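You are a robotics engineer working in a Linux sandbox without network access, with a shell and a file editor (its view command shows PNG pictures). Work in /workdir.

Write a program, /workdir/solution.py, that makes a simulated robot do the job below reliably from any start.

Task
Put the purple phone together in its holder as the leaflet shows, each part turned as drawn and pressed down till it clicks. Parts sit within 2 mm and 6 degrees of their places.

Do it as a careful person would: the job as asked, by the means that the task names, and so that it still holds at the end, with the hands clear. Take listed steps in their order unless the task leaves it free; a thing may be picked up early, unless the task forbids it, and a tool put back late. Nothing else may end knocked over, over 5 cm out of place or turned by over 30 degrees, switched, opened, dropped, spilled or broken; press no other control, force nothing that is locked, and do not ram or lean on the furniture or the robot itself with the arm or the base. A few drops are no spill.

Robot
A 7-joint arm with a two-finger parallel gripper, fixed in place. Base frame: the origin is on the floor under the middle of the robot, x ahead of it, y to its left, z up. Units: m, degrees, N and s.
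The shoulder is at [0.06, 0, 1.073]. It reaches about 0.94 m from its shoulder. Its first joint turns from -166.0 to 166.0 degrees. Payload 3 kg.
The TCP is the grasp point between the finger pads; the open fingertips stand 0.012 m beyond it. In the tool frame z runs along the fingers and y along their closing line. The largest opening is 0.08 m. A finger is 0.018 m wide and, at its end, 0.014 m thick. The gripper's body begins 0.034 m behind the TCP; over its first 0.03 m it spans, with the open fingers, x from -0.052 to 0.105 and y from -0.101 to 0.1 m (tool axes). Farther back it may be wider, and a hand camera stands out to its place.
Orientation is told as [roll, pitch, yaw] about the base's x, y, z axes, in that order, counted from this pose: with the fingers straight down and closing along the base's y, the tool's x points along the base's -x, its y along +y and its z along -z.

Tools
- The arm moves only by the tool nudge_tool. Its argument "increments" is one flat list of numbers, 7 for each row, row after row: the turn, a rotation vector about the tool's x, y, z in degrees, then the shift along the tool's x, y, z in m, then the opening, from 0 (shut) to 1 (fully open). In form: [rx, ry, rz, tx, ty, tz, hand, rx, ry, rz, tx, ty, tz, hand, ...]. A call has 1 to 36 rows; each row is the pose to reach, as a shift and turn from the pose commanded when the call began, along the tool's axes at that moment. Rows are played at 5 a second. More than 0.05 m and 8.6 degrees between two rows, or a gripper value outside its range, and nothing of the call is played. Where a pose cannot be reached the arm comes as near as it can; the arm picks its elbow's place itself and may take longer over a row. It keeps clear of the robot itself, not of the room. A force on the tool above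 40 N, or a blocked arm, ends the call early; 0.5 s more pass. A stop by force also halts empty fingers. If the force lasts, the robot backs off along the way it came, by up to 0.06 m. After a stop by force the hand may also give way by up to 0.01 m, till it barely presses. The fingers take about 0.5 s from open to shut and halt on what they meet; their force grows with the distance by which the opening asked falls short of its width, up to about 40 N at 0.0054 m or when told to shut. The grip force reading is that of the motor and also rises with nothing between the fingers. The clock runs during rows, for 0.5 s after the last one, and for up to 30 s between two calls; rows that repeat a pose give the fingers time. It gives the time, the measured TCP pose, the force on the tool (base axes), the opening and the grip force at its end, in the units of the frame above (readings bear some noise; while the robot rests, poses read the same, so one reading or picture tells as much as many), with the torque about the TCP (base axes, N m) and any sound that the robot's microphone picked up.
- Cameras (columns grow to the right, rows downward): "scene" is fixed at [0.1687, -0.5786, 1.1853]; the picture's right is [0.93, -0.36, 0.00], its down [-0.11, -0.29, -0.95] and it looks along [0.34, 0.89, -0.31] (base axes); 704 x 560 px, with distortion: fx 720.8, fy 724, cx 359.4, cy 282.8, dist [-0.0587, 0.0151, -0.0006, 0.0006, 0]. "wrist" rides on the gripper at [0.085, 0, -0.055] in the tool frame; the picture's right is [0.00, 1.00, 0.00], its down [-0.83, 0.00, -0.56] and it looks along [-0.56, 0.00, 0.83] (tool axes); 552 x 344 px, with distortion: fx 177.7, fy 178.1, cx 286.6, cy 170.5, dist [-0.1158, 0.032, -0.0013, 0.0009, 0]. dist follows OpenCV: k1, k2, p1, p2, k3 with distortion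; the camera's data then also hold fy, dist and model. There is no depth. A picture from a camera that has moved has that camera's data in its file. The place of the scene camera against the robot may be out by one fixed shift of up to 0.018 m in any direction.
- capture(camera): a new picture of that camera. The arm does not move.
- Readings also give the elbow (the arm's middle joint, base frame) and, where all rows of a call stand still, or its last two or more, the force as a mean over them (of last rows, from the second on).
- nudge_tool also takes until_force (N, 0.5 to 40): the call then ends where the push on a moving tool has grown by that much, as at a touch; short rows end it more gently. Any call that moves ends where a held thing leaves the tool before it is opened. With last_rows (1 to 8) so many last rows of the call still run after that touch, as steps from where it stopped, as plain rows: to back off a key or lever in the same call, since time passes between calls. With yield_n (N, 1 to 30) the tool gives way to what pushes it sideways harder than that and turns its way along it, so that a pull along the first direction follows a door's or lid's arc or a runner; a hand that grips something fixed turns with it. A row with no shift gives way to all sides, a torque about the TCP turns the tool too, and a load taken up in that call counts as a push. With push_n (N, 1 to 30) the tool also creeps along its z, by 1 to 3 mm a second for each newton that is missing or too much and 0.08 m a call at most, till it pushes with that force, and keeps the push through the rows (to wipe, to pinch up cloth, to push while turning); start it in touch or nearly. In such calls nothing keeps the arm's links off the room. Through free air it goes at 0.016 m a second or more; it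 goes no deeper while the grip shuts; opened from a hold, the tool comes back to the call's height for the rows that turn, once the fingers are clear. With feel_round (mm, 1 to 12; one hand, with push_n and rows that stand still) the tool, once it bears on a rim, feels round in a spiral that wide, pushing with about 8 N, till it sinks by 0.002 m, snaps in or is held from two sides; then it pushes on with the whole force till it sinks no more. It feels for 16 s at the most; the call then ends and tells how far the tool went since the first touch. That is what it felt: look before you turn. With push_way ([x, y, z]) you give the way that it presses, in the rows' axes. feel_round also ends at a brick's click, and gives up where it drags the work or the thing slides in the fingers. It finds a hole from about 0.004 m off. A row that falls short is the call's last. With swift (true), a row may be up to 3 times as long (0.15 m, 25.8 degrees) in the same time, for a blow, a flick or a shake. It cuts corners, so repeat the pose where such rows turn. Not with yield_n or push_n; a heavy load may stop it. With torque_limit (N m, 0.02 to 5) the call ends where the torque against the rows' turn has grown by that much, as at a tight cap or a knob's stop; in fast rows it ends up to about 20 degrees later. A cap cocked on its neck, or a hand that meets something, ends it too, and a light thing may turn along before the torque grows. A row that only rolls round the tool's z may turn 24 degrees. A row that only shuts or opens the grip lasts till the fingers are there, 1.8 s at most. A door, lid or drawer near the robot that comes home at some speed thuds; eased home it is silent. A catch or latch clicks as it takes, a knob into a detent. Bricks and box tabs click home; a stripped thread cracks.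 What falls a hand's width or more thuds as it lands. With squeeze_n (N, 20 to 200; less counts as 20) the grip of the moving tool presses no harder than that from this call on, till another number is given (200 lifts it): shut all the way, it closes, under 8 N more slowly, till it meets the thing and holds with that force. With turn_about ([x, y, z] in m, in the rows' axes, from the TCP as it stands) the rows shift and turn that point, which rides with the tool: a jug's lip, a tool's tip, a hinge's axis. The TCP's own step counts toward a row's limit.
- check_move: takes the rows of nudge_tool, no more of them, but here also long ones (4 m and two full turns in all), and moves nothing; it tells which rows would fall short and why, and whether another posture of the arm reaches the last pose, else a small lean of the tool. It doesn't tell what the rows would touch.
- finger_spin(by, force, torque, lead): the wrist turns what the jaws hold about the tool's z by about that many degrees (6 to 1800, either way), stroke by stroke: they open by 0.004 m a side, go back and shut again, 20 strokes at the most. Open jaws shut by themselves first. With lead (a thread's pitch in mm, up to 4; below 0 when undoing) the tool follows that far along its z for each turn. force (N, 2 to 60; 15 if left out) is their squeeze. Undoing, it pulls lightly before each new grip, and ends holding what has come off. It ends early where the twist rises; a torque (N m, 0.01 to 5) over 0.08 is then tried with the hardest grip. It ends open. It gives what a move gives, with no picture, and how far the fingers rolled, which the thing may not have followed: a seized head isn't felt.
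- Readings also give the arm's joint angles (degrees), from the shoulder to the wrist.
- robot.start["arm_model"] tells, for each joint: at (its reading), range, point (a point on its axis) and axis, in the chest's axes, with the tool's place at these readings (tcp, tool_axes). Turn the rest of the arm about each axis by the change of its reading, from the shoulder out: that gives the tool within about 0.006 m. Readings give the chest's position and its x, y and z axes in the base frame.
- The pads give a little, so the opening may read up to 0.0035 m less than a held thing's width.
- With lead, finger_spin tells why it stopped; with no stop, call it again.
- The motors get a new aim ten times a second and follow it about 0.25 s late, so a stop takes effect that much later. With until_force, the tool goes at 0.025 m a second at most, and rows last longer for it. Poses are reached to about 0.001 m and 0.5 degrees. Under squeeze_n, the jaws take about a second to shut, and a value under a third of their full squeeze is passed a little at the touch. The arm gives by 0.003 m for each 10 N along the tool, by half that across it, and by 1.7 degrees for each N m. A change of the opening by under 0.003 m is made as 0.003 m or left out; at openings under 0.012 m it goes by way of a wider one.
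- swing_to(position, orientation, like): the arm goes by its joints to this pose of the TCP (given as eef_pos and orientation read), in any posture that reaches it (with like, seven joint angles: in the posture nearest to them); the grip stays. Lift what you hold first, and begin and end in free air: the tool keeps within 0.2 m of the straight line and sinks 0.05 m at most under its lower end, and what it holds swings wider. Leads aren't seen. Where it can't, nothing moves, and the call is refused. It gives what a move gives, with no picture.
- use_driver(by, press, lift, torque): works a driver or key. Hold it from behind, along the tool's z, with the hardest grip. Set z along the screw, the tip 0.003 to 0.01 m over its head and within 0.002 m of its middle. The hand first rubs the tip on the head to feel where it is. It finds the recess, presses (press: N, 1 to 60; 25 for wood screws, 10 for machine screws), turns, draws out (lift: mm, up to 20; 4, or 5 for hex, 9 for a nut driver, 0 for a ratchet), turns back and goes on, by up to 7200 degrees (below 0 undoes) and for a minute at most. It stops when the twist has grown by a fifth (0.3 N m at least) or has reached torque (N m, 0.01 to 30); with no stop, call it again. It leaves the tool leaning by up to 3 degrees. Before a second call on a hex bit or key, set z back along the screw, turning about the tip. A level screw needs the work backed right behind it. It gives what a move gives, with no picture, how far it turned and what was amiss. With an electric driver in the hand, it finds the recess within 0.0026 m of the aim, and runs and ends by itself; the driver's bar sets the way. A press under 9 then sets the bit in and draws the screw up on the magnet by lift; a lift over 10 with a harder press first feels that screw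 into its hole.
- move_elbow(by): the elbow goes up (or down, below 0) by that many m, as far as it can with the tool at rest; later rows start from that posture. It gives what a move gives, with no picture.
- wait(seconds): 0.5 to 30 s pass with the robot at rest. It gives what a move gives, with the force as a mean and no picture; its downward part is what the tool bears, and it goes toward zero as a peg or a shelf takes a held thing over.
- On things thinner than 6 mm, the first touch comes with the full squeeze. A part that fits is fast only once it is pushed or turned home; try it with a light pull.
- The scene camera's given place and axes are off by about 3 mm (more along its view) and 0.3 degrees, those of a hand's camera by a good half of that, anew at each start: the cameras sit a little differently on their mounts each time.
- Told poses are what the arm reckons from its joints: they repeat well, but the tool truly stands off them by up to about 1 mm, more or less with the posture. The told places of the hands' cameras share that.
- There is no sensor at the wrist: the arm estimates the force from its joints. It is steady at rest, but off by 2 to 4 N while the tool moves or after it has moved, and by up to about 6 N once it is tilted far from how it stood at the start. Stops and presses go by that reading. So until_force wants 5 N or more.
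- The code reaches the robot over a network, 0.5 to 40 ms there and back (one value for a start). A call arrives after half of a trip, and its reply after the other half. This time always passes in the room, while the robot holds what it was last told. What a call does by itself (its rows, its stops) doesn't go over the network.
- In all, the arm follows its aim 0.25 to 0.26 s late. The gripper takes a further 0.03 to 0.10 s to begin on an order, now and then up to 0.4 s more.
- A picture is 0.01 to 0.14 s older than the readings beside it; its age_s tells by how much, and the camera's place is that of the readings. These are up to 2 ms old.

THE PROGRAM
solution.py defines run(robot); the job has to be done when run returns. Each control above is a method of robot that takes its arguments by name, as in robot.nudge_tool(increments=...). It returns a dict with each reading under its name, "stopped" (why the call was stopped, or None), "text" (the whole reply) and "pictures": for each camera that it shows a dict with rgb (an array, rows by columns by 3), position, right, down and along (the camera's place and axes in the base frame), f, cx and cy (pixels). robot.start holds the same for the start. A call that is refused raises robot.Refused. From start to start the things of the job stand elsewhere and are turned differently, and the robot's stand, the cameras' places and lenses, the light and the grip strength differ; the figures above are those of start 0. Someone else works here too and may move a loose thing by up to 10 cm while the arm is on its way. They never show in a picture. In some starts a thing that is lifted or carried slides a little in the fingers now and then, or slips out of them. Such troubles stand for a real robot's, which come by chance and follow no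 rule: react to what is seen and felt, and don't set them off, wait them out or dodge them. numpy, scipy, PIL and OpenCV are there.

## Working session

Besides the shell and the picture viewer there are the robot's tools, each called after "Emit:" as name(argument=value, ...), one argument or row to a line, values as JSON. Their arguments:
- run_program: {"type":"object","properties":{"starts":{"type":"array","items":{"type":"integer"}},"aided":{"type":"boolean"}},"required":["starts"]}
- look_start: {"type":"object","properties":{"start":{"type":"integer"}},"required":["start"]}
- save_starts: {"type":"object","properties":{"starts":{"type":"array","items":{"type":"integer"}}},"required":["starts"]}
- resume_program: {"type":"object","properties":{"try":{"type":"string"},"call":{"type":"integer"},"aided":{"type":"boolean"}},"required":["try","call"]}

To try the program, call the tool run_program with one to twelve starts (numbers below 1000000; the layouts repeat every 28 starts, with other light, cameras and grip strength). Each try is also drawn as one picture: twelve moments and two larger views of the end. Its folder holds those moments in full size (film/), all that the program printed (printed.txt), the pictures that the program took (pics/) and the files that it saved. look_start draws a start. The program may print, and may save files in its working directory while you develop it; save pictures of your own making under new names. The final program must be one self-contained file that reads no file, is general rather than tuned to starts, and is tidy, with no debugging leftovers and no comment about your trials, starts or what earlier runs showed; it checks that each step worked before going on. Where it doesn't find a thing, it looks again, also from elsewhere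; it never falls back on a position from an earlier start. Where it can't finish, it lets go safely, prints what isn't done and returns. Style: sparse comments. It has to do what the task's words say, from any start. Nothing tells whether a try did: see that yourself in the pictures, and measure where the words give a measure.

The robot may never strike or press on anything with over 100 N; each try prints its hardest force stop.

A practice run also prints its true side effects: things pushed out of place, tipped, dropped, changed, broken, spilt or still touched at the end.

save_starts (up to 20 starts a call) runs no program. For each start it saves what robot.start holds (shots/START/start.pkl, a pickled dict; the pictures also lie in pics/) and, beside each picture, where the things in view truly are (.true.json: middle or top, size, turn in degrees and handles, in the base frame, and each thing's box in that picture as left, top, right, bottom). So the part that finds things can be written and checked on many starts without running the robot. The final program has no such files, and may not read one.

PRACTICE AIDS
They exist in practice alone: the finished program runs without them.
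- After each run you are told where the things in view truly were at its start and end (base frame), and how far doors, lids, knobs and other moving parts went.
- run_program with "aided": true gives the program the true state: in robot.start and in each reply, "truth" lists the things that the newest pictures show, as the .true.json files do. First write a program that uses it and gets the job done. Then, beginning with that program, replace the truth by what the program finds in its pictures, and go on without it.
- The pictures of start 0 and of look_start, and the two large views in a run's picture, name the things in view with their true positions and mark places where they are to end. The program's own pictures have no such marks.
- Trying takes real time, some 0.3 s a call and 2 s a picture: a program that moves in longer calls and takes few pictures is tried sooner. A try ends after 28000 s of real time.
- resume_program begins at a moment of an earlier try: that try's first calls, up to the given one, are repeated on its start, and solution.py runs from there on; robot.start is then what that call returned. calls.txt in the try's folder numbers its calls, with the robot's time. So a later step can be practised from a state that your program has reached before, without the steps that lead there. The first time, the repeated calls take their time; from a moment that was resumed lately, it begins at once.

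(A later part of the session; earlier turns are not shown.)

```bash
cd /workdir; cat src/p3*; cat src/p5*; cat src/dev_tail.py; cat x25.py
```

```text
PALETTE = dict(
    silver=(94, 93, 84), yellow=(153, 121, 19), black=(28, 28, 27), pink=(122, 81, 63), grey=(46, 47, 41),
    green=(21, 65, 38), gold=(120, 95, 40), steel=(95, 95, 92), teal=(16, 46, 54), chip=(30, 31, 30),
    tin=(63, 71, 70), white=(149, 148, 140), orange=(143, 81, 21), blue=(40, 64, 92), lens=(29, 30, 29),
    glass=(36, 37, 38), red=(127, 39, 35), copper=(89, 60, 37), brass=(105, 84, 51), navy=(37, 37, 44),
    purple=(52, 34, 68), lilac=(82, 68, 92), slate=(33, 37, 41), mat=(1, 85, 120), table=(105, 121, 105),
    olive=(44, 63, 51))


@dataclass(frozen=True)
class Part:
    """The phone's frame has its origin on the holder's pad and the holder's arrow at -x; a part's lies on its foot."""

    name: str
    mat: str
    rest: tuple     # x, y and turn of its labelled post on the mat
    seat: tuple     # x, y and z in the phone, once it is home
    grip: tuple     # x, y and z of the fingertips in the part's frame, and the hand's heading
    width: float    # between the fingers
    floor: float    # z in the phone above which the fingertips clear its neighbours
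    press: tuple    # x, y and z in the phone of the spot to press, once it is home
    tumbled: list = None        # its shape while it does not lie right side up
    upright: tuple = (0,) * 6   # its own frame as seen from that shape's

    @property
    def shape(self):
        return self.tumbled or SHAPES[self.name]

    @property
    def body(self):
        return max(self.shape, key=lambda layer: layer[2] * layer[3])

    @property
    def size(self):
        return radius_of(self.shape)

    @property
    def is_card(self):
        return self.name in ("memory card", "micro sim")

    def lying_at(self, pose):
        """The part and its pose, told anew with the side that is down as its foot."""
        turns = [twist([0, 0, 0, *angles, 0]) for angles in ((0, 0), (0, 180), (90, 0), (-90, 0), (0, 90), (0, -90))]
        turn, solids = min(turns, key=lambda turn: tilt_of(pose @ inv(turn))), []
        if turn is turns[0]:
            return self, pose
        for x, y, length, width, radius, foot, top, colour in self.shape:
            ends = apply(turn, [(x - length / 2, y - width / 2, foot), (x + length / 2, y + width / 2, top)]).round(3)
            solids += [(ends.min(0), ends.max(0), radius if turn is turns[1] else 0.3, colour)] * (top > foot)
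        base = min(low[2] for low, *_ in solids)
        shape = [(*(low + high)[:2] / 2, *(high - low)[:2], radius, low[2] - base, high[2] - base, colour)
                 for low, high, radius, colour in sorted(solids, key=lambda solid: solid[1][2])]
        upright = frame(z=-base) @ turn
        return replace(self, tumbled=shape, upright=tuple(untwist(upright))), pose @ inv(upright)

    @property
    def footprint(self):
        """Points that cover the part's underside."""
        return np.array([(x + i * (a / 2 + 0.5), y + j * (b / 2 + 0.5), 0) for x, y, a, b, *_ in self.shape
                         for i in np.linspace(-1, 1, 2 + int(a / 5)) for j in np.linspace(-1, 1, 2 + int(b / 5))])


STEPS = [
    Part("chassis", "large", (0, -94, 0), (0, 0, 0), (0, 0, -3, 180), 66, -5, (9, 8.85, 2.4)),
    Part("port board", "small", (-81, 46, 0), (57.5, -14.8, 2.3), (2.5, 0, -2.3, 180), 25.5, 4.6, (60, -14.7, 6.6)),
    Part("logic board", "large", (0, 0, 0), (-4, 0, 2.4), (2, -21, -2.3, 180), 16, 4.6, (-8, -21, 5.3)),
    Part("headphone module", "small", (81, 46, 0), (-61.5, 15.75, 2.4), (0, 0, -1.5, 90), 10, 5.9, (-61.5, 17, 6.5)),
    Part("ear speaker", "small", (27, 46, 0), (-61.5, 0, 2.4), (0, 0, -1.5, 90), 8, 5.9, (-61.5, 0, 6.5)),
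    Part("selfie camera", "small", (-27, 46, 0), (-61.5, -16, 2.4), (0, 0, -2, 90), 9, 5.9, (-61.5, -18, 6.7)),
    Part("coin motor", "small", (-27, -4, 0), (57.5, 23.6, 2.3), (2.5, 0, -1.5, 180), 9, 5.3, (60, 24, 6.3)),
    Part("speaker block", "small", (-81, -4, 0), (57.9, 8.3, 2.4), (2, 0, -0.5, 180), 16, 7.2, (59, 8.3, 7.3)),
    Part("square shield", "small", (-81, -56, 0), (-43, 17, 4.5), (0, 0, -2, 180), 19, 5.9, (-43, 18, 6.6)),
    Part("zoom camera", "small", (81, -4, 0), (-43, -3, 4.5), (0, 0, -2, 180), 10, 7.2, (-43, -3, 8.6)),
    Part("wide camera", "small", (27, -4, 0), (-43, -19, 4.5), (0, -3, -2, 90), 12, 7.2, (-43, -21, 8.4)),
    Part("memory card", "small", (81, -56, 0), (30, -21, 5.3), (-3.5, 0, -2.4, 180), 11, 6.9, (30, -27, 6.4)),
    Part("micro sim", "small", (27, -56, 0), (11.5, -21, 5.3), (0, 0, -2.4, 180), 12, 6.9, (11.5, -21, 6.4)),
    Part("long shield", "small", (-27, -56, 0), (-15, -21, 4), (6, 0, -2, 180), 12, 5.9, (-15, -27, 6.5)),
    Part("link board", "small", (-81, -108, 0), (48.5, -21, 3.9), (0, -3, -1.8, 90), 15, 7, (52, -24, 6.2)),
    Part("pouch battery", "small", (-54, 108, 0), (9, 8.85, 2.5), (0, 0, -1.5, 180), 38, 7.1, (9, 8.85, 6.8)),
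    Part("antenna cover", "small", (-27, -108, -90), (-61.5, 0, 2.4), (0, 0, 1, 180), 50, 4.6, (-61.5, 0, 8)),
    Part("charging coil", "small", (54, 108, 0), (9, 8.85, 7), (0, 0, -2.8, 180), 38, 7.4, (9, 8.85, 7.9)),
    Part("back shell", "large", (0, 96, 0), (0, 0, 4.3), (0, 0, -1, 180), 66, -5, (0, 0, 9.5)),
    Part("camera bezel", "small", (27, -108, 90), (-43, -11, 9.5), (0, 0, -2, 90), 17, 10.5, (-43, -11, 11.6)),
]
MATS = {"small": slab(222, 288, 7, -8, "mat", foot=-11), "large": slab(178, 288, 7, -8, "mat", foot=-11)}
BAY_GUIDES = [slab(9, 9, 0, 7.7, "silver", 9 + 35 * i, 8.85 + 16 * j) for i, j in CORNERS]
POST_TOP, TABLE = -2.8, -13.8
BENCH_GUESS = 754.0


def shifted(shape, x, y, turn=0, z=0):
    """A shape moved by x, y, z after a turn by a multiple of 90 degrees."""
    pose, across = frame(x, y, 0, turn), round(turn / 90) % 2
    return [(*apply(pose, [cx, cy, 0])[:2], *((b, a) if across else (a, b)), radius, foot + z, top + z, colour)
            for cx, cy, a, b, radius, foot, top, colour in shape]


def laid_mat(name, parts):
    return [MATS[name]] + [layer for part in parts if part.mat == name for layer in shifted(part.shape, *part.rest)]


def post_under(part):
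    layers = [layer for layer in part.shape if layer[5] == 0 or layer is part.body]
    return [slab(a - inset, b - inset, 0, foot, "mat", x, y, -8) for x, y, a, b, _, foot, *_ in layers
            if (inset := max(min(a, b) / 4, 2.5)) < min(a, b)]


# ---------------------------------------------------------------- the arm

SHOULDER = np.array([60.0, 0.0, 1073.0])
REACH, FULL_REACH = 695.0, 712.0  # from the shoulder to the wrist, at ease and at most
TIP = frame(z=12)
CAMERA_OFFSET = 85.0
STIFFNESS = 2.1  # N for each mm that the hand is held back


class Trouble(Exception):
    """A step did not work."""


def hand_at(x, y, z, heading, pitch=0.0):
    """The tool's pose with the fingertips at x, y, z; the camera trails the heading."""
    return frame(x, y, z, heading) @ twist([0, 0, 0, 0, 180 + pitch, 0]) @ inv(TIP)


def camera_over(x, y, z, heading):
    return frame(x, y, z, heading) @ hand_at(CAMERA_OFFSET, 0, 0, 0)


def lowest_tip(tool):
    return apply(tool @ TIP, [(-9, 0, 0), (9, 0, 0)])[:, 2].min()


def sole_points(opening, margin):
    """Points in the tool's frame that cover the ends of both fingers, and a margin round them."""
    across = np.linspace(opening / 2 - 1, opening / 2 + 14.5 + margin, 9)
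    return np.array([(x, side * y, 12) for x in np.linspace(-9 - margin, 9 + margin, 11) for y in across
                     for side in (-1, 1)])


def stretch(tool):
    """How far the arm's wrist is from its shoulder."""
    out = apply(tool, [0, 0, -207]) - SHOULDER
    across = out - (out @ tool[:3, 2]) * tool[:3, 2]
    return np.linalg.norm(out - 88 * across / np.linalg.norm(across))


def outward(tool):
    direction = tool[:2, 3] - SHOULDER[:2]
    return direction / np.linalg.norm(direction)


def azimuth(tool):
    return np.degrees(np.arctan2(*outward(tool)[::-1]))


def within_reach(tool, reach=REACH):
    while stretch(tool) > reach:
        tool = frame(*-5 * outward(tool)) @ tool
    return tool


def winding(tool):
    """How far the arm's last joint is from the middle of its range."""
    return wrap(azimuth(tool) - yaw_of(tool) + 45)


def path(start, end, pace):
    turn = azimuth(end) - azimuth(start) - winding(end) + winding(start)
    lean = untwist(frame(yaw=-turn) @ end @ inv(start))[3:]
    shift = end[:3, 3] - start[:3, 3]
    count = int(max(np.linalg.norm(shift) / pace, (abs(turn) + np.linalg.norm(lean)) / 8)) + 1
    poses = []
    for share in np.arange(1, count + 1) / count:
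        pose = frame(yaw=turn * share) @ twist([0, 0, 0, *lean * share]) @ start
        pose[:3, 3] = start[:3, 3] + shift * share
        poses.append(within_reach(pose, max(REACH, stretch(start), stretch(end)) + 1))
    return poses


class Arm:
    """Moves to absolute poses by keeping track of the pose last commanded."""

    def __init__(self, robot):
        self.robot, self.dice, self.clicked = robot, np.random.default_rng(0), False
        self.read(robot.start)
        self.aim, self.gap = self.pose, min(self.width, 80.0)
        self.last_shut = self.pose  # where the fingers last held or pressed something

    def read(self, reply):
        self.pose = frame(*np.array(reply["eef_pos"]) * 1000)
        self.pose[:3, :3] = Rotation.from_euler("xyz", reply["orientation"], degrees=True).as_matrix() * [-1, 1, -1]
        self.width = reply["gripper_width"] * 1000
        self.push = reply.get("mean force", reply["force"])[2]
        self.clicked |= any(sound in str(reply.get("heard")) for sound in ("snap", "click"))
        self.stopped = reply.get("stopped")
        self.reply = reply  #D
        if self.stopped or reply.get("heard") or "reach" in reply["text"]: log("   >>", self.stopped and self.stopped[:60], reply.get("heard"), [l[-60:] for l in reply["text"].split("\n") if "reach" in l], reply["force"], reply["joint angles"])  #D

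    def play(self, poses, touching=False, **options):
        """Plays one row for each pose; a stop is a trouble unless a touch is expected."""
        rows = [untwist(inv(self.aim) @ pose) for pose in poses]
        increments = [float(value) for row in rows for value in (*row[3:], *row[:3] / 1000, self.gap / 80)]
        self.read(self.robot.nudge_tool(increments=increments, **options))
        if self.gap == 0:
            self.last_shut = self.pose
        lag = untwist(inv(poses[-1]) @ self.pose)
        if self.stopped:
            self.aim = self.pose
        else:
            self.aim = poses[-1] @ twist(lag * (0 if touching else 0.3 if np.abs(lag).max() < 1.5 else 1))
        if self.stopped and not touching:
            raise Trouble(self.stopped)

    def move(self, *stops, pace=35.0, rest=1, **options):
        poses = [pose for start, end in zip((self.aim, *stops), stops) for pose in path(start, end, pace)]
        if len(poses) + rest > 36:
            self.play(poses[:30], **options)
            poses = path(self.aim, stops[-1], pace)[:36 - rest]
        self.play(poses + poses[-1:] * rest, **options)

    def settle(self, target, tolerance, radius=0.0):
        """The joints come to rest in coarse steps, so the aim is varied a little till the fingertips land well."""
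        aim = target
        for attempt in range(12):
            self.move(aim, pace=10, rest=2)
            error = (self.pose @ TIP - target @ TIP)[:3, 3] * [1, 1, 0.5]
            miss = np.linalg.norm([*error, 0.6 * radius * np.radians(wrap(yaw_of(self.pose) - yaw_of(target)))])
            if miss < tolerance * (1 + 0.08 * attempt) or error[2] > 0.6:
                break
            aim = target @ TIP @ twist(self.dice.normal(0, [0.05, 0.05, 0.15, 0.12, 0.12, 0.06])) @ inv(TIP)
        log("   settle", attempt + 1, untwist(inv(target) @ self.pose), self.push)  #D
        if apart(self.pose, target) > 3:
            raise Trouble("the hand did not reach its place")

    def feel_down(self, lowest, step=0.7, force=2.7):
        """Lowers the fingertips till they bear on something or are at the height `lowest`.

        The force reading drifts, so the amount by which the hand is held back counts as much.
        """
        self.play([self.aim] * 2)
        slack = self.push
        while self.push - slack + STIFFNESS * (self.pose - self.aim)[2, 3] < 2 * force and not self.stopped:
            if max(lowest_tip(self.aim), lowest_tip(self.pose) - 0.5) < lowest:
                return False
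            self.play([frame(z=-step) @ self.aim] * 3, touching=True)
        return True

    def bear_down(self, spot, firmest, wary):
        """Presses in growing steps till a click; tells whether it left off because the thing gave way without one.

        A thing that lies loose at the bottom of its pocket may kick back if it is pressed further.
        """
        self.move(frame(z=3.5) @ spot, pace=10, rest=3, touching=True)
        slack, force, depth, lag = self.push, 0.0, -1.8, 0.0
        trace = []  #D
        while not self.clicked and depth < 20:
            depth += 0.5 + 0.13 * max(force - 2, 0)
            self.play([frame(*-0.2 * max(depth, 0) * outward(spot), -depth) @ spot] * 3, touching=True)
            force, proud = self.push - slack, lowest_tip(self.pose) - lowest_tip(spot)
            trace.append("%.1f/%.0f" % (proud, force))  #D
            if self.stopped or wary and lag > 0.8 and proud + depth < lag - 0.1:
                log("  press" if self.clicked else "  gave", self.clicked, " ".join(trace))  #D
                return not self.clicked
            lag = proud + depth
            if min(force, 1.5 * STIFFNESS * lag) > min(firmest, 10 if proud > 2.4 else firmest):
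                break
        log("  press", self.clicked, " ".join(trace))  #D
        return False

    def set_fingers(self, gap, squeeze=20):
        self.gap = float(np.clip(gap, 0, 80))
        self.play([self.aim], touching=True, squeeze_n=squeeze)

    def stroke(self, *gaps):
        increments = [float(value) for gap in gaps for value in (0, 0, 0, 0, 0, 0, gap / 80)]
        self.read(self.robot.nudge_tool(increments=increments, squeeze_n=200))
        self.gap = gaps[-1]
        return self.width - self.gap

    def trim_fingers(self, gap):
        """The jaws move in whole millimetres from where they stand; long quick strokes give them a new fraction."""
        for attempt, strokes in enumerate([[]] + [[80], [30, 5], [80, 80]] * 12):
            first = wrap(self.stroke(*strokes, gap + 3), 1)
            if abs(first) < 0.3:
                second = self.stroke(gap)
                if abs(second) < 0.45 and abs(first + second) / 2 < 0.08 + 0.003 * attempt:
                    break
        else:
            self.stroke(gap)
        self.gap = self.width


import pickle, time, sys
np.set_printoptions(precision=2, suppress=True, linewidth=200)
LOG = open('log.txt', 'w'); T0 = time.time(); TRUTH = {}; INJECT = {}
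def log(*a): print(f"{time.time()-T0:4.0f}", *[round(float(x), 2) if isinstance(x, (float, np.floating)) else x for x in a], flush=True, file=LOG)
def xyz(T): return np.r_[T[:3, 3], yaw_of(T)]
def keep(job, picture):
    tag = job.left[0].name + " " + sys._getframe(2).f_code.co_qualname.replace("Job.", "").split(".")[0] if job.left else "end"
    with open("pics.pkl", "ab") as f: pickle.dump(dict(tag=tag, pic=picture, tool=job.arm.pose, width=job.arm.width, mount=job.mount, phone=job.phone, mats=dict(job.mats), truth=TRUTH.get("now"), t=time.time()-T0), f)
def truth(job, part, pose):
    t = [t for t in TRUTH.get("now") or [] if t["name"].endswith(part.name)]
    return "T<%.1f %.1f %.1f y%.0f t%d>" % (*apply(inv(levelled(pose)), np.array(t[0]["centre"]) * 1000), wrap(t[0]["yaw"] - yaw_of(pose)), t[0]["tilt"]) if t else "T<>"
class Spy:
    def __init__(s, r): s.r = r; s.start = r.start; s.Refused = r.Refused
    def __getattr__(s, k):
        def call(**kw):
            share = INJECT.pop("drop", None) if k == "nudge_tool" else None
            if share is not None:
                rows = np.reshape(kw["increments"], (-1, 7)); n = int(share * (len(rows) - 1))
                rows[n:, 6] = min((INJECT["width"] + 4) / 80, 1); kw["increments"] = [float(x) for x in rows[:n + 3].ravel()]
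            o = getattr(s.r, k)(**kw)
            if share is not None: o = dict(o, stopped="INJECTED: the held thing left the tool")
            t = o.get("truth"); TRUTH["now"] = t["things"] if isinstance(t, dict) and "things" in t else t
            return o
        return call
_run = run
def run(robot):
    try: _run(Spy(robot))
    except Exception:
        import traceback; log("  CRASH", traceback.format_exc()[-900:]); print("CRASH"); raise SystemExit(1)

_adv = Job.advance; PT={}
def adv(s, part, *a):
    PT.setdefault(part.name,time.time())
    if time.time() - T0 > 1700: log("  GIVEUP"); raise s.robot.Refused("dev time cap")
    return _adv(s, part, *a)
Job.advance = adv
_inspect = Job.inspect; NI={}
def insp(s, part, *a):
    t=[t for t in TRUTH.get("now") or [] if t["name"].endswith(part.name)]
    r=_inspect(s, part, *a); NI[part.name]=0 if r[0]>0.5 else NI.get(part.name,0)+1
    if NI[part.name]>9: raise GiveUp("lost")
    return r
Job.inspect = insp
class GiveUp(Exception): pass
_inst2=Job.install
def inst2(s,part):
    try: _inst2(s,part)
    except GiveUp:
        log("  GIVEUP lost", truth(s,part,s.phone)); s.let_go()
        if part.name in("chassis","logic board"): raise Trouble("lost")
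Job.install=inst2
```

```bash
cd /workdir; cat src/p4*
```

```text
# ---------------------------------------------------------------- seeing

FINGER = [(12, 9, 15), (-8, 10, 20), (-20, 11, 31), (-34, 11, 33)]  # z, half width, thickness


class View:
    """One picture with its lens and its camera's pose; `clear` is 0 where the hand hides the room."""

    known_rays = {}

    def __init__(self, picture, mount=np.eye(4)):
        self.rgb = picture["rgb"].astype(np.float32)
        self.size = np.array(self.rgb.shape[1::-1])
        u, _, vt = np.linalg.svd(np.array([picture[k] for k in ("right", "down", "along")], float).T)
        self.pose = frame(*np.array(picture["position"]) * 1000)
        self.pose[:3, :3] = u @ vt
        self.pose = self.pose @ mount
        self.focal = np.array([picture["f"], picture.get("fy", picture["f"])], float)
        self.centre = np.array([picture["cx"], picture["cy"]], float)
        self.dist = np.array(picture.get("dist", np.zeros(5)), float)
        self.clear = np.ones(self.rgb.shape[:2], np.float32)

    def hide_hand(self, tool, opening):
        seen = inv(self.pose) @ tool
        for side in (-1, 1):
            corners = [(i * half, side * (opening / 2 + j * thickness), z)
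                       for z, half, thickness in FINGER for i in (-1, 1) for j in (0, 1)]
            cv2.fillConvexPoly(self.clear, cv2.convexHull(np.int32(np.round(self.pixels(apply(seen, corners))))), 0)
        self.clear[int(self.pixels(apply(seen, [0, 0, -27]))[1]):] = 0

    def hide(self, shape, pose):
        for u0, v0, u1, v1 in self.boxes(inv(self.pose) @ pose, shape, 3):
            self.clear[v0:v1, u0:u1] = 0

    @property
    def exposure(self):
        """How bright the mats are in this picture, against the palette."""
        blue = self.rgb[..., 2][is_blue(self.rgb)]
        return float(np.median(blue)) / 115 if len(blue) else 1.0

    @property
    def rays(self):
        key = (*self.focal, *self.centre, *self.dist)
        if key not in self.known_rays:
            grid = np.stack(np.meshgrid(*map(np.arange, self.size)), -1).astype(float)
            lens = np.array([[self.focal[0], 0, self.centre[0]], [0, self.focal[1], self.centre[1]], [0, 0, 1]])
            flat = cv2.undistortPointsIter(grid.reshape(-1, 1, 2), lens, self.dist, None, None, (3, 60, 1e-7))
            self.known_rays[key] = np.float32(np.dstack([flat.reshape(grid.shape), np.ones(grid.shape[:2])]))
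        return self.known_rays[key]

    @property
    def trusted(self):
        """1 where the room is seen well: away from the hand and from the picture's far corners and rim."""
        within = self.clear * (np.linalg.norm(self.rays, axis=2) < 2)
        return cv2.erode(within, np.ones((5, 5)), borderValue=0)

    def pixels(self, points):
        """Pixels of points given in the camera's frame."""
        depth = np.maximum(points[..., 2], 1.0)
        x, y = (np.clip(points[..., i] / depth, -3, 3) for i in (0, 1))
        k1, k2, p1, p2, k3 = self.dist
        r2 = x * x + y * y
        gain = 1 + r2 * (k1 + r2 * (k2 + r2 * k3))
        bent = [x * gain + 2 * p1 * x * y + p2 * (r2 + 2 * x * x), y * gain + p1 * (r2 + 2 * y * y) + 2 * p2 * x * y]
        return np.stack(bent, -1) * self.focal + self.centre

    def boxes(self, seen, shape, margin):
        """Pixel bounds of each layer of a shape whose pose in the camera's frame is `seen`."""
        corners = [[(x + i * a / 2, y + j * b / 2, z) for i in (-1, 0, 1) for j in (-1, 0, 1) for z in (foot, top)]
                   for x, y, a, b, _, foot, top, _ in shape]
        uv = self.pixels(apply(seen, corners))
        return np.clip(np.c_[uv.min(1) - margin, uv.max(1) + margin + 1], 0, np.tile(self.size, 2)).astype(int)

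    def from_above(self, plane, ticks):
        """The picture laid out on a grid in the plane z = 0 of a pose, and where the camera sees that plane."""
        uv = np.float32(self.pixels(apply(inv(self.pose) @ plane, flat_grid(ticks))))
        return cv2.remap(self.rgb, uv, None, cv2.INTER_LINEAR), cv2.remap(self.clear, uv, None, cv2.INTER_LINEAR) > 0.99


def flat_grid(ticks):
    return np.dstack([*np.meshgrid(ticks, ticks), np.zeros((len(ticks), len(ticks)))])


def blur(image, sigma):
    return cv2.GaussianBlur(image, (0, 0), sigma).reshape(image.shape)


def is_blue(rgb):
    return rgb[..., 2] > 1.5 * rgb[..., 0] + 25


def outline_distance(px, py, layer):
    x, y, length, width, radius = map(float, layer[:5])
    qx, qy = np.abs(px - x) - (length / 2 - radius), np.abs(py - y) - (width / 2 - radius)
    return np.hypot(np.maximum(qx, 0), np.maximum(qy, 0)) + np.minimum(np.maximum(qx, qy), 0) - radius


def radius_of(shape):
    return max(np.hypot(abs(x) + length / 2, abs(y) + width / 2) for x, y, length, width, *_ in shape)


def tones(rgb):
    """Colours on a scale on which hue counts for more than brightness, which varies with shadow and gloss."""
    levels = 200 * np.log((rgb + 25) / 90)
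    return levels - 0.7 * levels.mean(-1, keepdims=True)


def likeness(photo, seen, plan, counts):
    """Correlation of the plan with the photo at each shift, over the pixels that are seen and that count."""
    def sums(image, kernel):
        return cv2.matchTemplate(image, kernel, cv2.TM_CCORR)

    photo, plan = tones(photo) * seen[..., None], tones(plan) * counts[..., None]
    area = np.maximum(sums(seen, counts), 1)
    photo_sum = np.dstack([sums(channel, counts) for channel in cv2.split(photo)])
    plan_sum = np.dstack([sums(seen, channel) for channel in cv2.split(plan)])
    shared = sums(photo, plan) - (photo_sum * plan_sum).sum(2) / area
    photo_spread = sums((photo ** 2).sum(2), counts) - (photo_sum ** 2).sum(2) / area
    plan_spread = sums(seen, (plan ** 2).sum(2)) - (plan_sum ** 2).sum(2) / area
    scores = shared / np.sqrt((np.abs(photo_spread) + 20 * area) * (np.abs(plan_spread) + 20 * area))
    return scores * np.minimum(area / (0.7 * counts.sum() + 1), 1)


def search(views, shape, around, within, turns, ground, step, avoid=()):
    """The pose in the plane of `around` at which the shape's plan best fits the views, and its score.

    With no `ground` colour to surround the plan, only the pattern on its face counts.
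    """
    margin = 3 * step + 1 if ground else -1.2
    half = int((radius_of(shape) + abs(margin)) / step) + 1
    span = int(within / step) + 1
    grid = flat_grid(np.arange(-half, half + 1) * step)
    plan, nearest = np.float32(grid * 0 + PALETTE[ground or shape[0][7]]), np.inf
    for layer in shape:
        distance = outline_distance(grid[..., 0], grid[..., 1], layer)
        plan += np.float32(np.clip(0.5 - distance / step, 0, 1))[..., None] * (np.float32(PALETTE[layer[7]]) - plan)
        nearest = np.minimum(nearest, distance)
    plan, counts = blur(plan, 1.0), np.float32(nearest < margin)
    photos = [view.from_above(around @ frame(z=shape[0][6]), np.arange(-half - span, half + span + 1) * step)
              for view in views]
    places = apply(around, flat_grid(np.arange(-span, span + 1) * step))
    allowed = np.linalg.norm(places - around[:3, 3], axis=2) <= within
    for other, radius in avoid:
        allowed &= np.linalg.norm(places[..., :2] - other[:2, 3], axis=2) > radius
    best = around, 0.0
    for turn in turns:
        spin = cv2.getRotationMatrix2D((half, half), -float(turn), 1)
        turned, mask = (cv2.warpAffine(image, spin, counts.shape) for image in (plan, counts))
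        scores = [likeness(photo, np.float32(seen), turned, np.float32(mask > 0.99)) for photo, seen in photos]
        scores = np.mean(scores, axis=0) * allowed - 0.0002 * abs(turn)
        row, column = np.unravel_index(scores.argmax(), scores.shape)
        if scores[row, column] > best[1]:
            best = around @ frame((column - span) * step, (row - span) * step, 0, turn), float(scores[row, column])
    return best


def between_mats(view, step=5):
    """The likeliest rough pose of a dark plate that has a blue mat at either end, and its score."""
    def share(mask, length, width, x=0, y=0):
        return np.roll(cv2.blur(np.float32(mask), (length // step, width // step)), (-y // step, -x // step), (0, 1))

    ticks, found = np.arange(-850, 851, step), []
    for turn in range(-150, 61, 5):
        plane = frame(0, 0, BENCH_GUESS, turn)
        photo, seen = view.from_above(plane, ticks)
        blue = is_blue(photo)
        dark = seen & ~blue & (photo.max(2) < 0.55 * np.median(view.rgb))
        scores = share(dark, 200, 100) * (1 - share(dark, 200, 40, y=-75)) * (ticks[:, None] > 300)
        scores *= (0.1 + share(blue, 100, 220, 215, -30)) * (0.1 + share(blue, 100, 220, -215, -30))
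        row, column = np.unravel_index(scores.argmax(), scores.shape)
        found.append((plane @ frame(ticks[column], ticks[row]), scores.max()))
    return max(found, key=lambda guess: guess[1])


def coverage(distance):
    return np.clip(0.5 - distance / (np.hypot(*np.gradient(distance)) + 1e-6), 0, 1)


class Match:
    """Compares a shape with one view by their edges; the colours of its faces are taken from the view."""

    def __init__(self, view, shape, seen, scale):
        self.view, self.shape, self.scale = view, shape, scale
        boxes = view.boxes(seen, shape, 8 + 3 * scale)
        self.low, self.high = boxes[:, :2].min(0), boxes[:, 2:].max(0)
        self.area = np.s_[self.low[1]:self.high[1], self.low[0]:self.high[0]]
        self.clear = view.clear[self.area][..., None]
        self.usable = (self.high - self.low).min() > 8 and self.clear.sum() > 50
        if self.usable:
            self.weights = [np.maximum(blur(self.clear, sigma), 1e-3) for sigma in (scale, 2.5 + scale)]
            self.data = self.edges(view.rgb[self.area])
            self.names = sorted({layer[7] for layer in shape} | {layer[7] + " side" for layer in shape
                                                                 if layer[6] > layer[5]})

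    def edges(self, image):
        image = image * self.clear
        fine, coarse = self.weights
        return (blur(image, self.scale) / fine - blur(image, 2.5 + self.scale) / coarse) * self.clear

    def paint(self, seen, colours):
        back = np.float32(inv(seen))
        eye, rays = back[:3, 3], self.view.rays[self.area] @ back[:3, :3].T
        slant = rays[..., :2] / np.maximum(-rays[..., 2:], 0.02)
        image = np.zeros((*rays.shape[:2], colours.shape[1]), np.float32)
        boxes = np.clip(self.view.boxes(seen, self.shape, 2), np.tile(self.low, 2), np.tile(self.high, 2))
        for layer, (u0, v0, u1, v1) in zip(self.shape, boxes - np.tile(self.low, 2)):
            if u1 - u0 < 2 or v1 - v0 < 2:
                continue
            at, (foot, top, name) = np.s_[v0:v1, u0:u1], layer[5:]
            cuts = [outline_distance(*(eye[i] + slant[at][..., i] * (eye[2] - z) for i in (0, 1)), layer)
                    for z in np.linspace(top, foot, 1 + min(int(np.ceil(top - foot)), 5), dtype=np.float32)]
            for face, distance in [(name + " side", np.min(cuts, 0))] * int(top > foot) + [(name, cuts[0])]:
                image[at] += coverage(distance)[..., None] * (colours[self.names.index(face)] - image[at])
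        return blur(image, 0.9)

    def draw(self, seen, colours):
        return self.edges(self.paint(seen, colours))

    def explain(self, values):
        """Face colours that come nearest to the given weighted pixel values."""
        basis = self.basis * self.trust
        return np.linalg.solve(basis.T @ basis + 0.02 * np.eye(len(self.names)), basis.T @ values)

    def compare(self, seen):
        basis = self.draw(seen, np.eye(len(self.names), dtype=np.float32))
        self.band = np.abs(basis).max(2) > 0.01
        self.basis, data = basis[self.band], self.data[self.band]
        self.trust = np.ones((len(data), 1), np.float32)
        for _ in range(2):
            self.colours = np.float32(self.explain(data * self.trust))
            self.drawn = self.basis @ self.colours
            miss = np.linalg.norm(data - self.drawn, axis=1, keepdims=True)
            self.noise = max(np.median(miss), 1.0) if len(miss) else 1.0
            self.trust = (1 + (miss / (2.5 * self.noise)) ** 2) ** -0.5
        self.score = float(((data ** 2).sum() - (miss ** 2).sum()) / ((data ** 2).sum() + 1e-6))
        return ((data - self.drawn) * self.trust / self.noise).ravel()

    def change(self, seen):
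        """How the drawing differs at a nearby pose, less what other colours would explain."""
        step = (self.draw(seen, self.colours)[self.band] - self.drawn) * self.trust
        return ((step - (self.basis * self.trust) @ self.explain(step)) / self.noise).ravel()


def fit(views, shape, seen_by, spread, scales=(2.0, 0.7)):
    """The parameters for which seen_by(view, parameters) lays the shape onto each view, and the worst view's score.

    `spread` tells how far each parameter is expected to lie from zero.
    """
    spread = np.asarray(spread, float)
    free, values, matches = np.flatnonzero(spread), np.zeros(len(spread)), []
    for scale in scales:
        matches = [match for view in views if (match := Match(view, shape, seen_by(view, values), scale)).usable]
        for _ in range(8 if matches else 0):
            residual = np.concatenate([match.compare(seen_by(match.view, values)) for match in matches])
            slopes = np.array([np.concatenate([match.change(seen_by(match.view, values + nudge)) for match in matches])
                               for nudge in 0.05 * np.eye(len(values))[free]]) / 0.05
            prior = ((3 + 3 * scale) / spread[free]) ** 2
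            step = np.linalg.solve(slopes @ slopes.T + np.diag(prior), slopes @ residual - prior * values[free])
            largest = np.abs(step).max()
            values[free] += step * (0.5 + scale) / max(largest, 0.5 + scale)
            if largest < 0.05 * scale:
                break
    return values, min((match.score for match in matches), default=0.0)


def refine(views, shape, pose, spread, scales=(2.0, 0.7)):
    values, score = fit(views, shape, lambda view, p: inv(view.pose) @ pose @ twist(p), spread, scales)
    return pose @ twist(values), score


class Relief:
    """The height of the room on a grid of millimetres, from shapes that lie level at their poses."""

    def __init__(self, things, table):
        self.table, self.grid = table, np.full((2400, 2400), table, np.float32)
        layers = [(pose[2, 3] + top, apply(pose, [(x + i * a / 2, y + i * j * b / 2, 0) for i, j in CORNERS]))
                  for pose, shape in things for x, y, a, b, _, _, top, _ in shape]
        for top, corners in sorted(layers, key=lambda layer: layer[0]):
            cv2.fillConvexPoly(self.grid, np.int32(np.round(corners[:, :2])) + 1200, float(top))

    def under(self, points):
        cells = np.int32(np.clip(points[..., :2] + 1200.5, 0, 2399))
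        return self.grid[cells[..., 1], cells[..., 0]]

    def clearance(self, points):
        return (points[..., 2] - self.under(points)).min()

    def meets(self, eye, rays):
        """Where rays that go down from a point first meet the room."""
        slant = rays / np.maximum(-rays[..., 2:], 0.01)
        drop = np.full(rays.shape[:-1], eye[2] - self.table, np.float32)
        for z in self.table + np.arange(1.5, 26, 1.5):
            drop[self.under(eye + slant * np.float32(eye[2] - z)) > z - 0.75] = eye[2] - z
        return eye + slant * drop[..., None]


# ---------------------------------------------------------------- seeing a stray part

def cells(length, pitch):
    count = int(np.ceil(length / pitch))
    return length * ((np.arange(count) + 0.5) / count - 0.5), length / count


def patches(layer, marks, pitch):
    """Small patches that cover one layer: each with its middle, its normal scaled by its area, and its colour."""
    x, y, length, width, radius, foot, top, colour = layer
    (us, du), (vs, dv), (ws, dw) = (cells(side, pitch) for side in (length, width, top - foot))
    for spot in product(x + us, y + vs):
        if outline_distance(*spot, layer) < 0:
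            painted = [mark[7] for mark in marks if abs(mark[6] - top) < 2 and outline_distance(*spot, mark) < 0]
            yield (*spot, top), (0, 0, du * dv), (colour, *painted)[-1]
            yield (*spot, foot), (0, 0, -du * dv), colour
    rim = [((u, side * width / 2), du) for u in us for side in (-1, 1)]
    rim += [((side * length / 2, v), dv) for v in vs for side in (-1, 1)]
    core = np.array([length, width]) / 2 - radius
    for (spot, span), w in product(rim, ws):
        inner = np.clip(spot, -core, core)
        out = (spot - inner) / np.linalg.norm(spot - inner)
        yield (*(inner + radius * out + (x, y)), (foot + top) / 2 + w), (*out * span * dw, 0), colour


class Skin:
    """The patches that make up the outside of a shape, round its middle."""

    def __init__(self, shape):
        self.size = radius_of(shape)
        solids, marks = ([layer for layer in shape if (layer[6] > layer[5]) == solid] for solid in (True, False))
        points, normals, colours = map(np.array, zip(*[
            patch for layer in solids for patch in patches(layer, marks, max(self.size ** 0.8 / 4.5, 1.2))]))
        x, y, z = (points + 0.05 * normals / np.linalg.norm(normals, axis=1, keepdims=True)).T
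        shown = np.all([(outline_distance(x, y, layer) > 0) | (z < layer[5]) | (z > layer[6]) for layer in solids], 0)
        self.middle = (points.min(0) + points.max(0)) / 2
        self.points, self.normals = np.float32(points[shown] - self.middle), np.float32(normals[shown])
        self.names, self.colours = np.unique(colours[shown], return_inverse=True)
        self.mean_outline = np.linalg.norm(self.normals, axis=1).sum() / 4


def misfit(rgb, low, high, dimmest, brightest):
    """How far colours are from a range of colours that may be lit more or less brightly; hue counts most."""
    low, high = np.float32(low), np.float32(high)
    light = np.clip(2 * rgb.sum(-1) / ((low + high).sum(-1) + 1), dimmest, brightest)[..., None]
    r, g, b = np.moveaxis(np.log((rgb + 45) / (np.clip(rgb, low * light, high * light) + 45)), -1, 0)
    return (121 * (r - b)) ** 2 + (99 * (r + b - 2 * g)) ** 2 + (48 * (r + g + b)) ** 2


class Witness:
    """How much better each of a skin's colours explains the pixels round a spot than the room as it was, -1 to 1."""

    def __init__(self, view, skin, spot, reach, room, earlier, exposure):
        self.view = view
        u0, v0, u1, v1 = view.boxes(inv(view.pose) @ spot, [slab(2 * reach, 2 * reach, 0, 20, "", foot=-10)], 2)[0]
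        self.evidence = np.zeros((len(skin.names), *view.clear.shape), np.float32)
        self.ground = np.zeros((*view.clear.shape, 3), np.float32)
        if min(u1 - u0, v1 - v0) < 2:
            return
        area = np.s_[v0:v1, u0:u1]
        photo = blur(view.rgb[area], 0.7) / exposure
        rays = np.float32(view.rays[area] @ view.pose[:3, :3].T)
        self.ground[area] = ground = room.meets(np.float32(view.pose[:3, 3]), rays)
        height = ground[..., 2] - room.table
        mat, table = (misfit(photo, PALETTE[name], PALETTE[name], dimmest, 1.25)
                      for name, dimmest in (("mat", 0.4), ("table", 0.6)))
        old, known = np.where(cv2.erode(height, np.ones((7, 7))) < 1, np.minimum(mat, table), mat), height < 5
        for before in earlier:
            same = np.linalg.norm((before.pose - view.pose)[:3, 3]) < 3
            slack, window, light = (0.4, 3, (0.9, 1.07)) if same else (1, 5, (0.75, 1.2))
            uv = np.float32(before.pixels(np.float32(apply(inv(before.pose), ground))))
            image = blur(before.rgb, 0.9) / exposure
            spans = [extreme(image, np.ones((window, window))) - image for extreme in (cv2.erode, cv2.dilate)]
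            bounds = [cv2.remap(image + slack * (span - span.clip(-4, 4)), uv, None, cv2.INTER_LINEAR)
                      for span in spans]
            seen = cv2.remap(before.trusted, uv, None, cv2.INTER_LINEAR) > 0.99
            old, known = np.where(seen, np.minimum(old, misfit(photo, *bounds, *light)), old), known | seen
        new = np.array([misfit(photo, PALETTE[name], PALETTE[name], 0.65, 1.2) for name in skin.names])
        new = np.minimum(new, np.minimum(new.min(0), 250) + 0.6 * old + 50) + 20
        counts = view.trusted[area] * known * (rays[..., 2] < -0.25)
        self.evidence[:, v0:v1, u0:u1] = (old - new) / (old + new + 60) * counts

    def support(self, skin, turns, places, points):
        """The evidence summed over the outline of the skin, for each of many poses."""
        back = np.float32(inv(self.view.pose))
        pixels = self.view.pixels(points @ back[:3, :3].T + back[:3, 3])
        u, v = np.moveaxis(np.int32(np.clip(pixels + 0.5, 0, self.view.size - 1)), -1, 0)
        towards = np.float32(self.view.pose[:3, 3] - places)
        towards /= np.linalg.norm(towards, axis=1, keepdims=True)
        facing = np.maximum(np.einsum("nij,ni->nj", turns, towards) @ skin.normals.T, 0)
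        return (facing * self.evidence[skin.colours, v, u]).sum(1) / skin.mean_outline

    def peaks(self, size):
        """The places that look most like the part, each with how much."""
        sigma = 1 + size / 5
        strength = blur(np.maximum(self.evidence.max(0), 0), sigma)
        tops = (strength == cv2.dilate(strength, np.ones((int(5 * sigma),) * 2))) & (strength > 0.08)
        return [(frame(*place), amount) for place, amount in zip(self.ground[tops], strength[tops])]


class Swarm:
    """Finds the pose of a skin, in any attitude, that the witnesses support best and that rests on the relief."""

    quarter_turns = Rotation.create_group("O")
    bearings = np.float32([np.cos(np.arange(6) * np.pi / 3), np.sin(np.arange(6) * np.pi / 3)])

    def __init__(self, skin, witnesses, relief, dice):
        self.skin, self.witnesses, self.relief, self.dice = skin, witnesses, relief, dice

    def laid_out(self, turns, places):
        return self.skin.points @ np.float32(turns.as_matrix().transpose(0, 2, 1)) + np.float32(places)[:, None]

    def score(self, turns, places):
        points, matrices = self.laid_out(turns, places), np.float32(turns.as_matrix())
        support = [witness.support(self.skin, matrices, places, points) for witness in self.witnesses]
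        gaps = points[..., 2] - self.relief.under(points)
        buried = gaps < -2
        gaps[buried] = 6
        outwards = (points - places[:, None])[..., :2] @ self.bearings
        highest = np.where(outwards > 0, gaps[..., None], 6).min(1).max(1)  # no side of the middle may hang in the air
        unsteady = 0.05 * (highest - gaps.min(1)) + 0.035 * np.maximum(gaps.min(1) - 1, 0)
        return np.mean(support, axis=0) - 0.7 * buried.mean(1) - unsteady

    def climb(self, turns, places, keep, tries, steps):
        """Keeps the best poses and improves each by random steps; gives them best first."""
        best = np.argsort(-self.score(turns, places))[:keep]
        for step in steps:
            parents = np.repeat(best, tries)
            jumps = self.dice.normal(0, step, (len(parents), 6)) * (self.dice.random((len(parents), 6)) < 0.6)
            jumps[::tries] = 0
            turns = Rotation.from_rotvec(jumps[:, 3:] * 1.8 / self.skin.size) * turns[parents]
            places = places[parents] + jumps[:, :3]
            scores = self.score(turns, places)
            best = scores.reshape(-1, tries).argmax(1) + np.arange(0, len(parents), tries)
        best = best[np.argsort(-scores[best])]
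        return turns[best], places[best]

    def search(self, spot, reach, count):
        """The best pose within reach of a spot; a large part stays face up and near the spot's heading."""
        tumbles, stride, dice = self.skin.size < 30, 1.2 + self.skin.size / 12, self.dice
        leans = dice.normal(0, 20 if tumbles else 8, (count, 3)) * [1, 1, 0] * (dice.random((count, 1)) < 0.4)
        spins = (yaw_of(spot) + dice.uniform(-45, 45, (count, 1))) * [0, 0, 1]
        turns = Rotation.from_rotvec(leans, degrees=True) * Rotation.from_rotvec(spins, degrees=True)
        if tumbles:
            turns = turns * self.quarter_turns[dice.integers(24, size=count)]
        places = spot[:3, 3] + dice.normal(0, reach / 2, (count, 3))
        points = self.laid_out(turns, places)
        places[:, 2] += np.quantile(self.relief.under(points) - points[..., 2], 0.95, axis=1)
        turns, places = self.climb(turns, places, count // 80, 12, stride * np.geomspace(1, 0.4, 7))
        if tumbles:
            which, quarter = np.divmod(np.arange(3 * 24), 24)
            turns, places = self.climb(turns[which] * self.quarter_turns[quarter], places[which], count // 140, 12,
                                       stride * np.geomspace(0.6, 0.25, 5))
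        turns, places = self.climb(turns, places, count // 600, 40, np.geomspace(0.4 * stride, 0.12, 10))
        return twist([*places[0], *turns[0].as_rotvec(degrees=True)]) @ frame(*-self.skin.middle)

    def rate(self, pose):
        return float(self.score(Rotation.from_matrix(pose[None, :3, :3]), apply(pose, [self.skin.middle]))[0])
```

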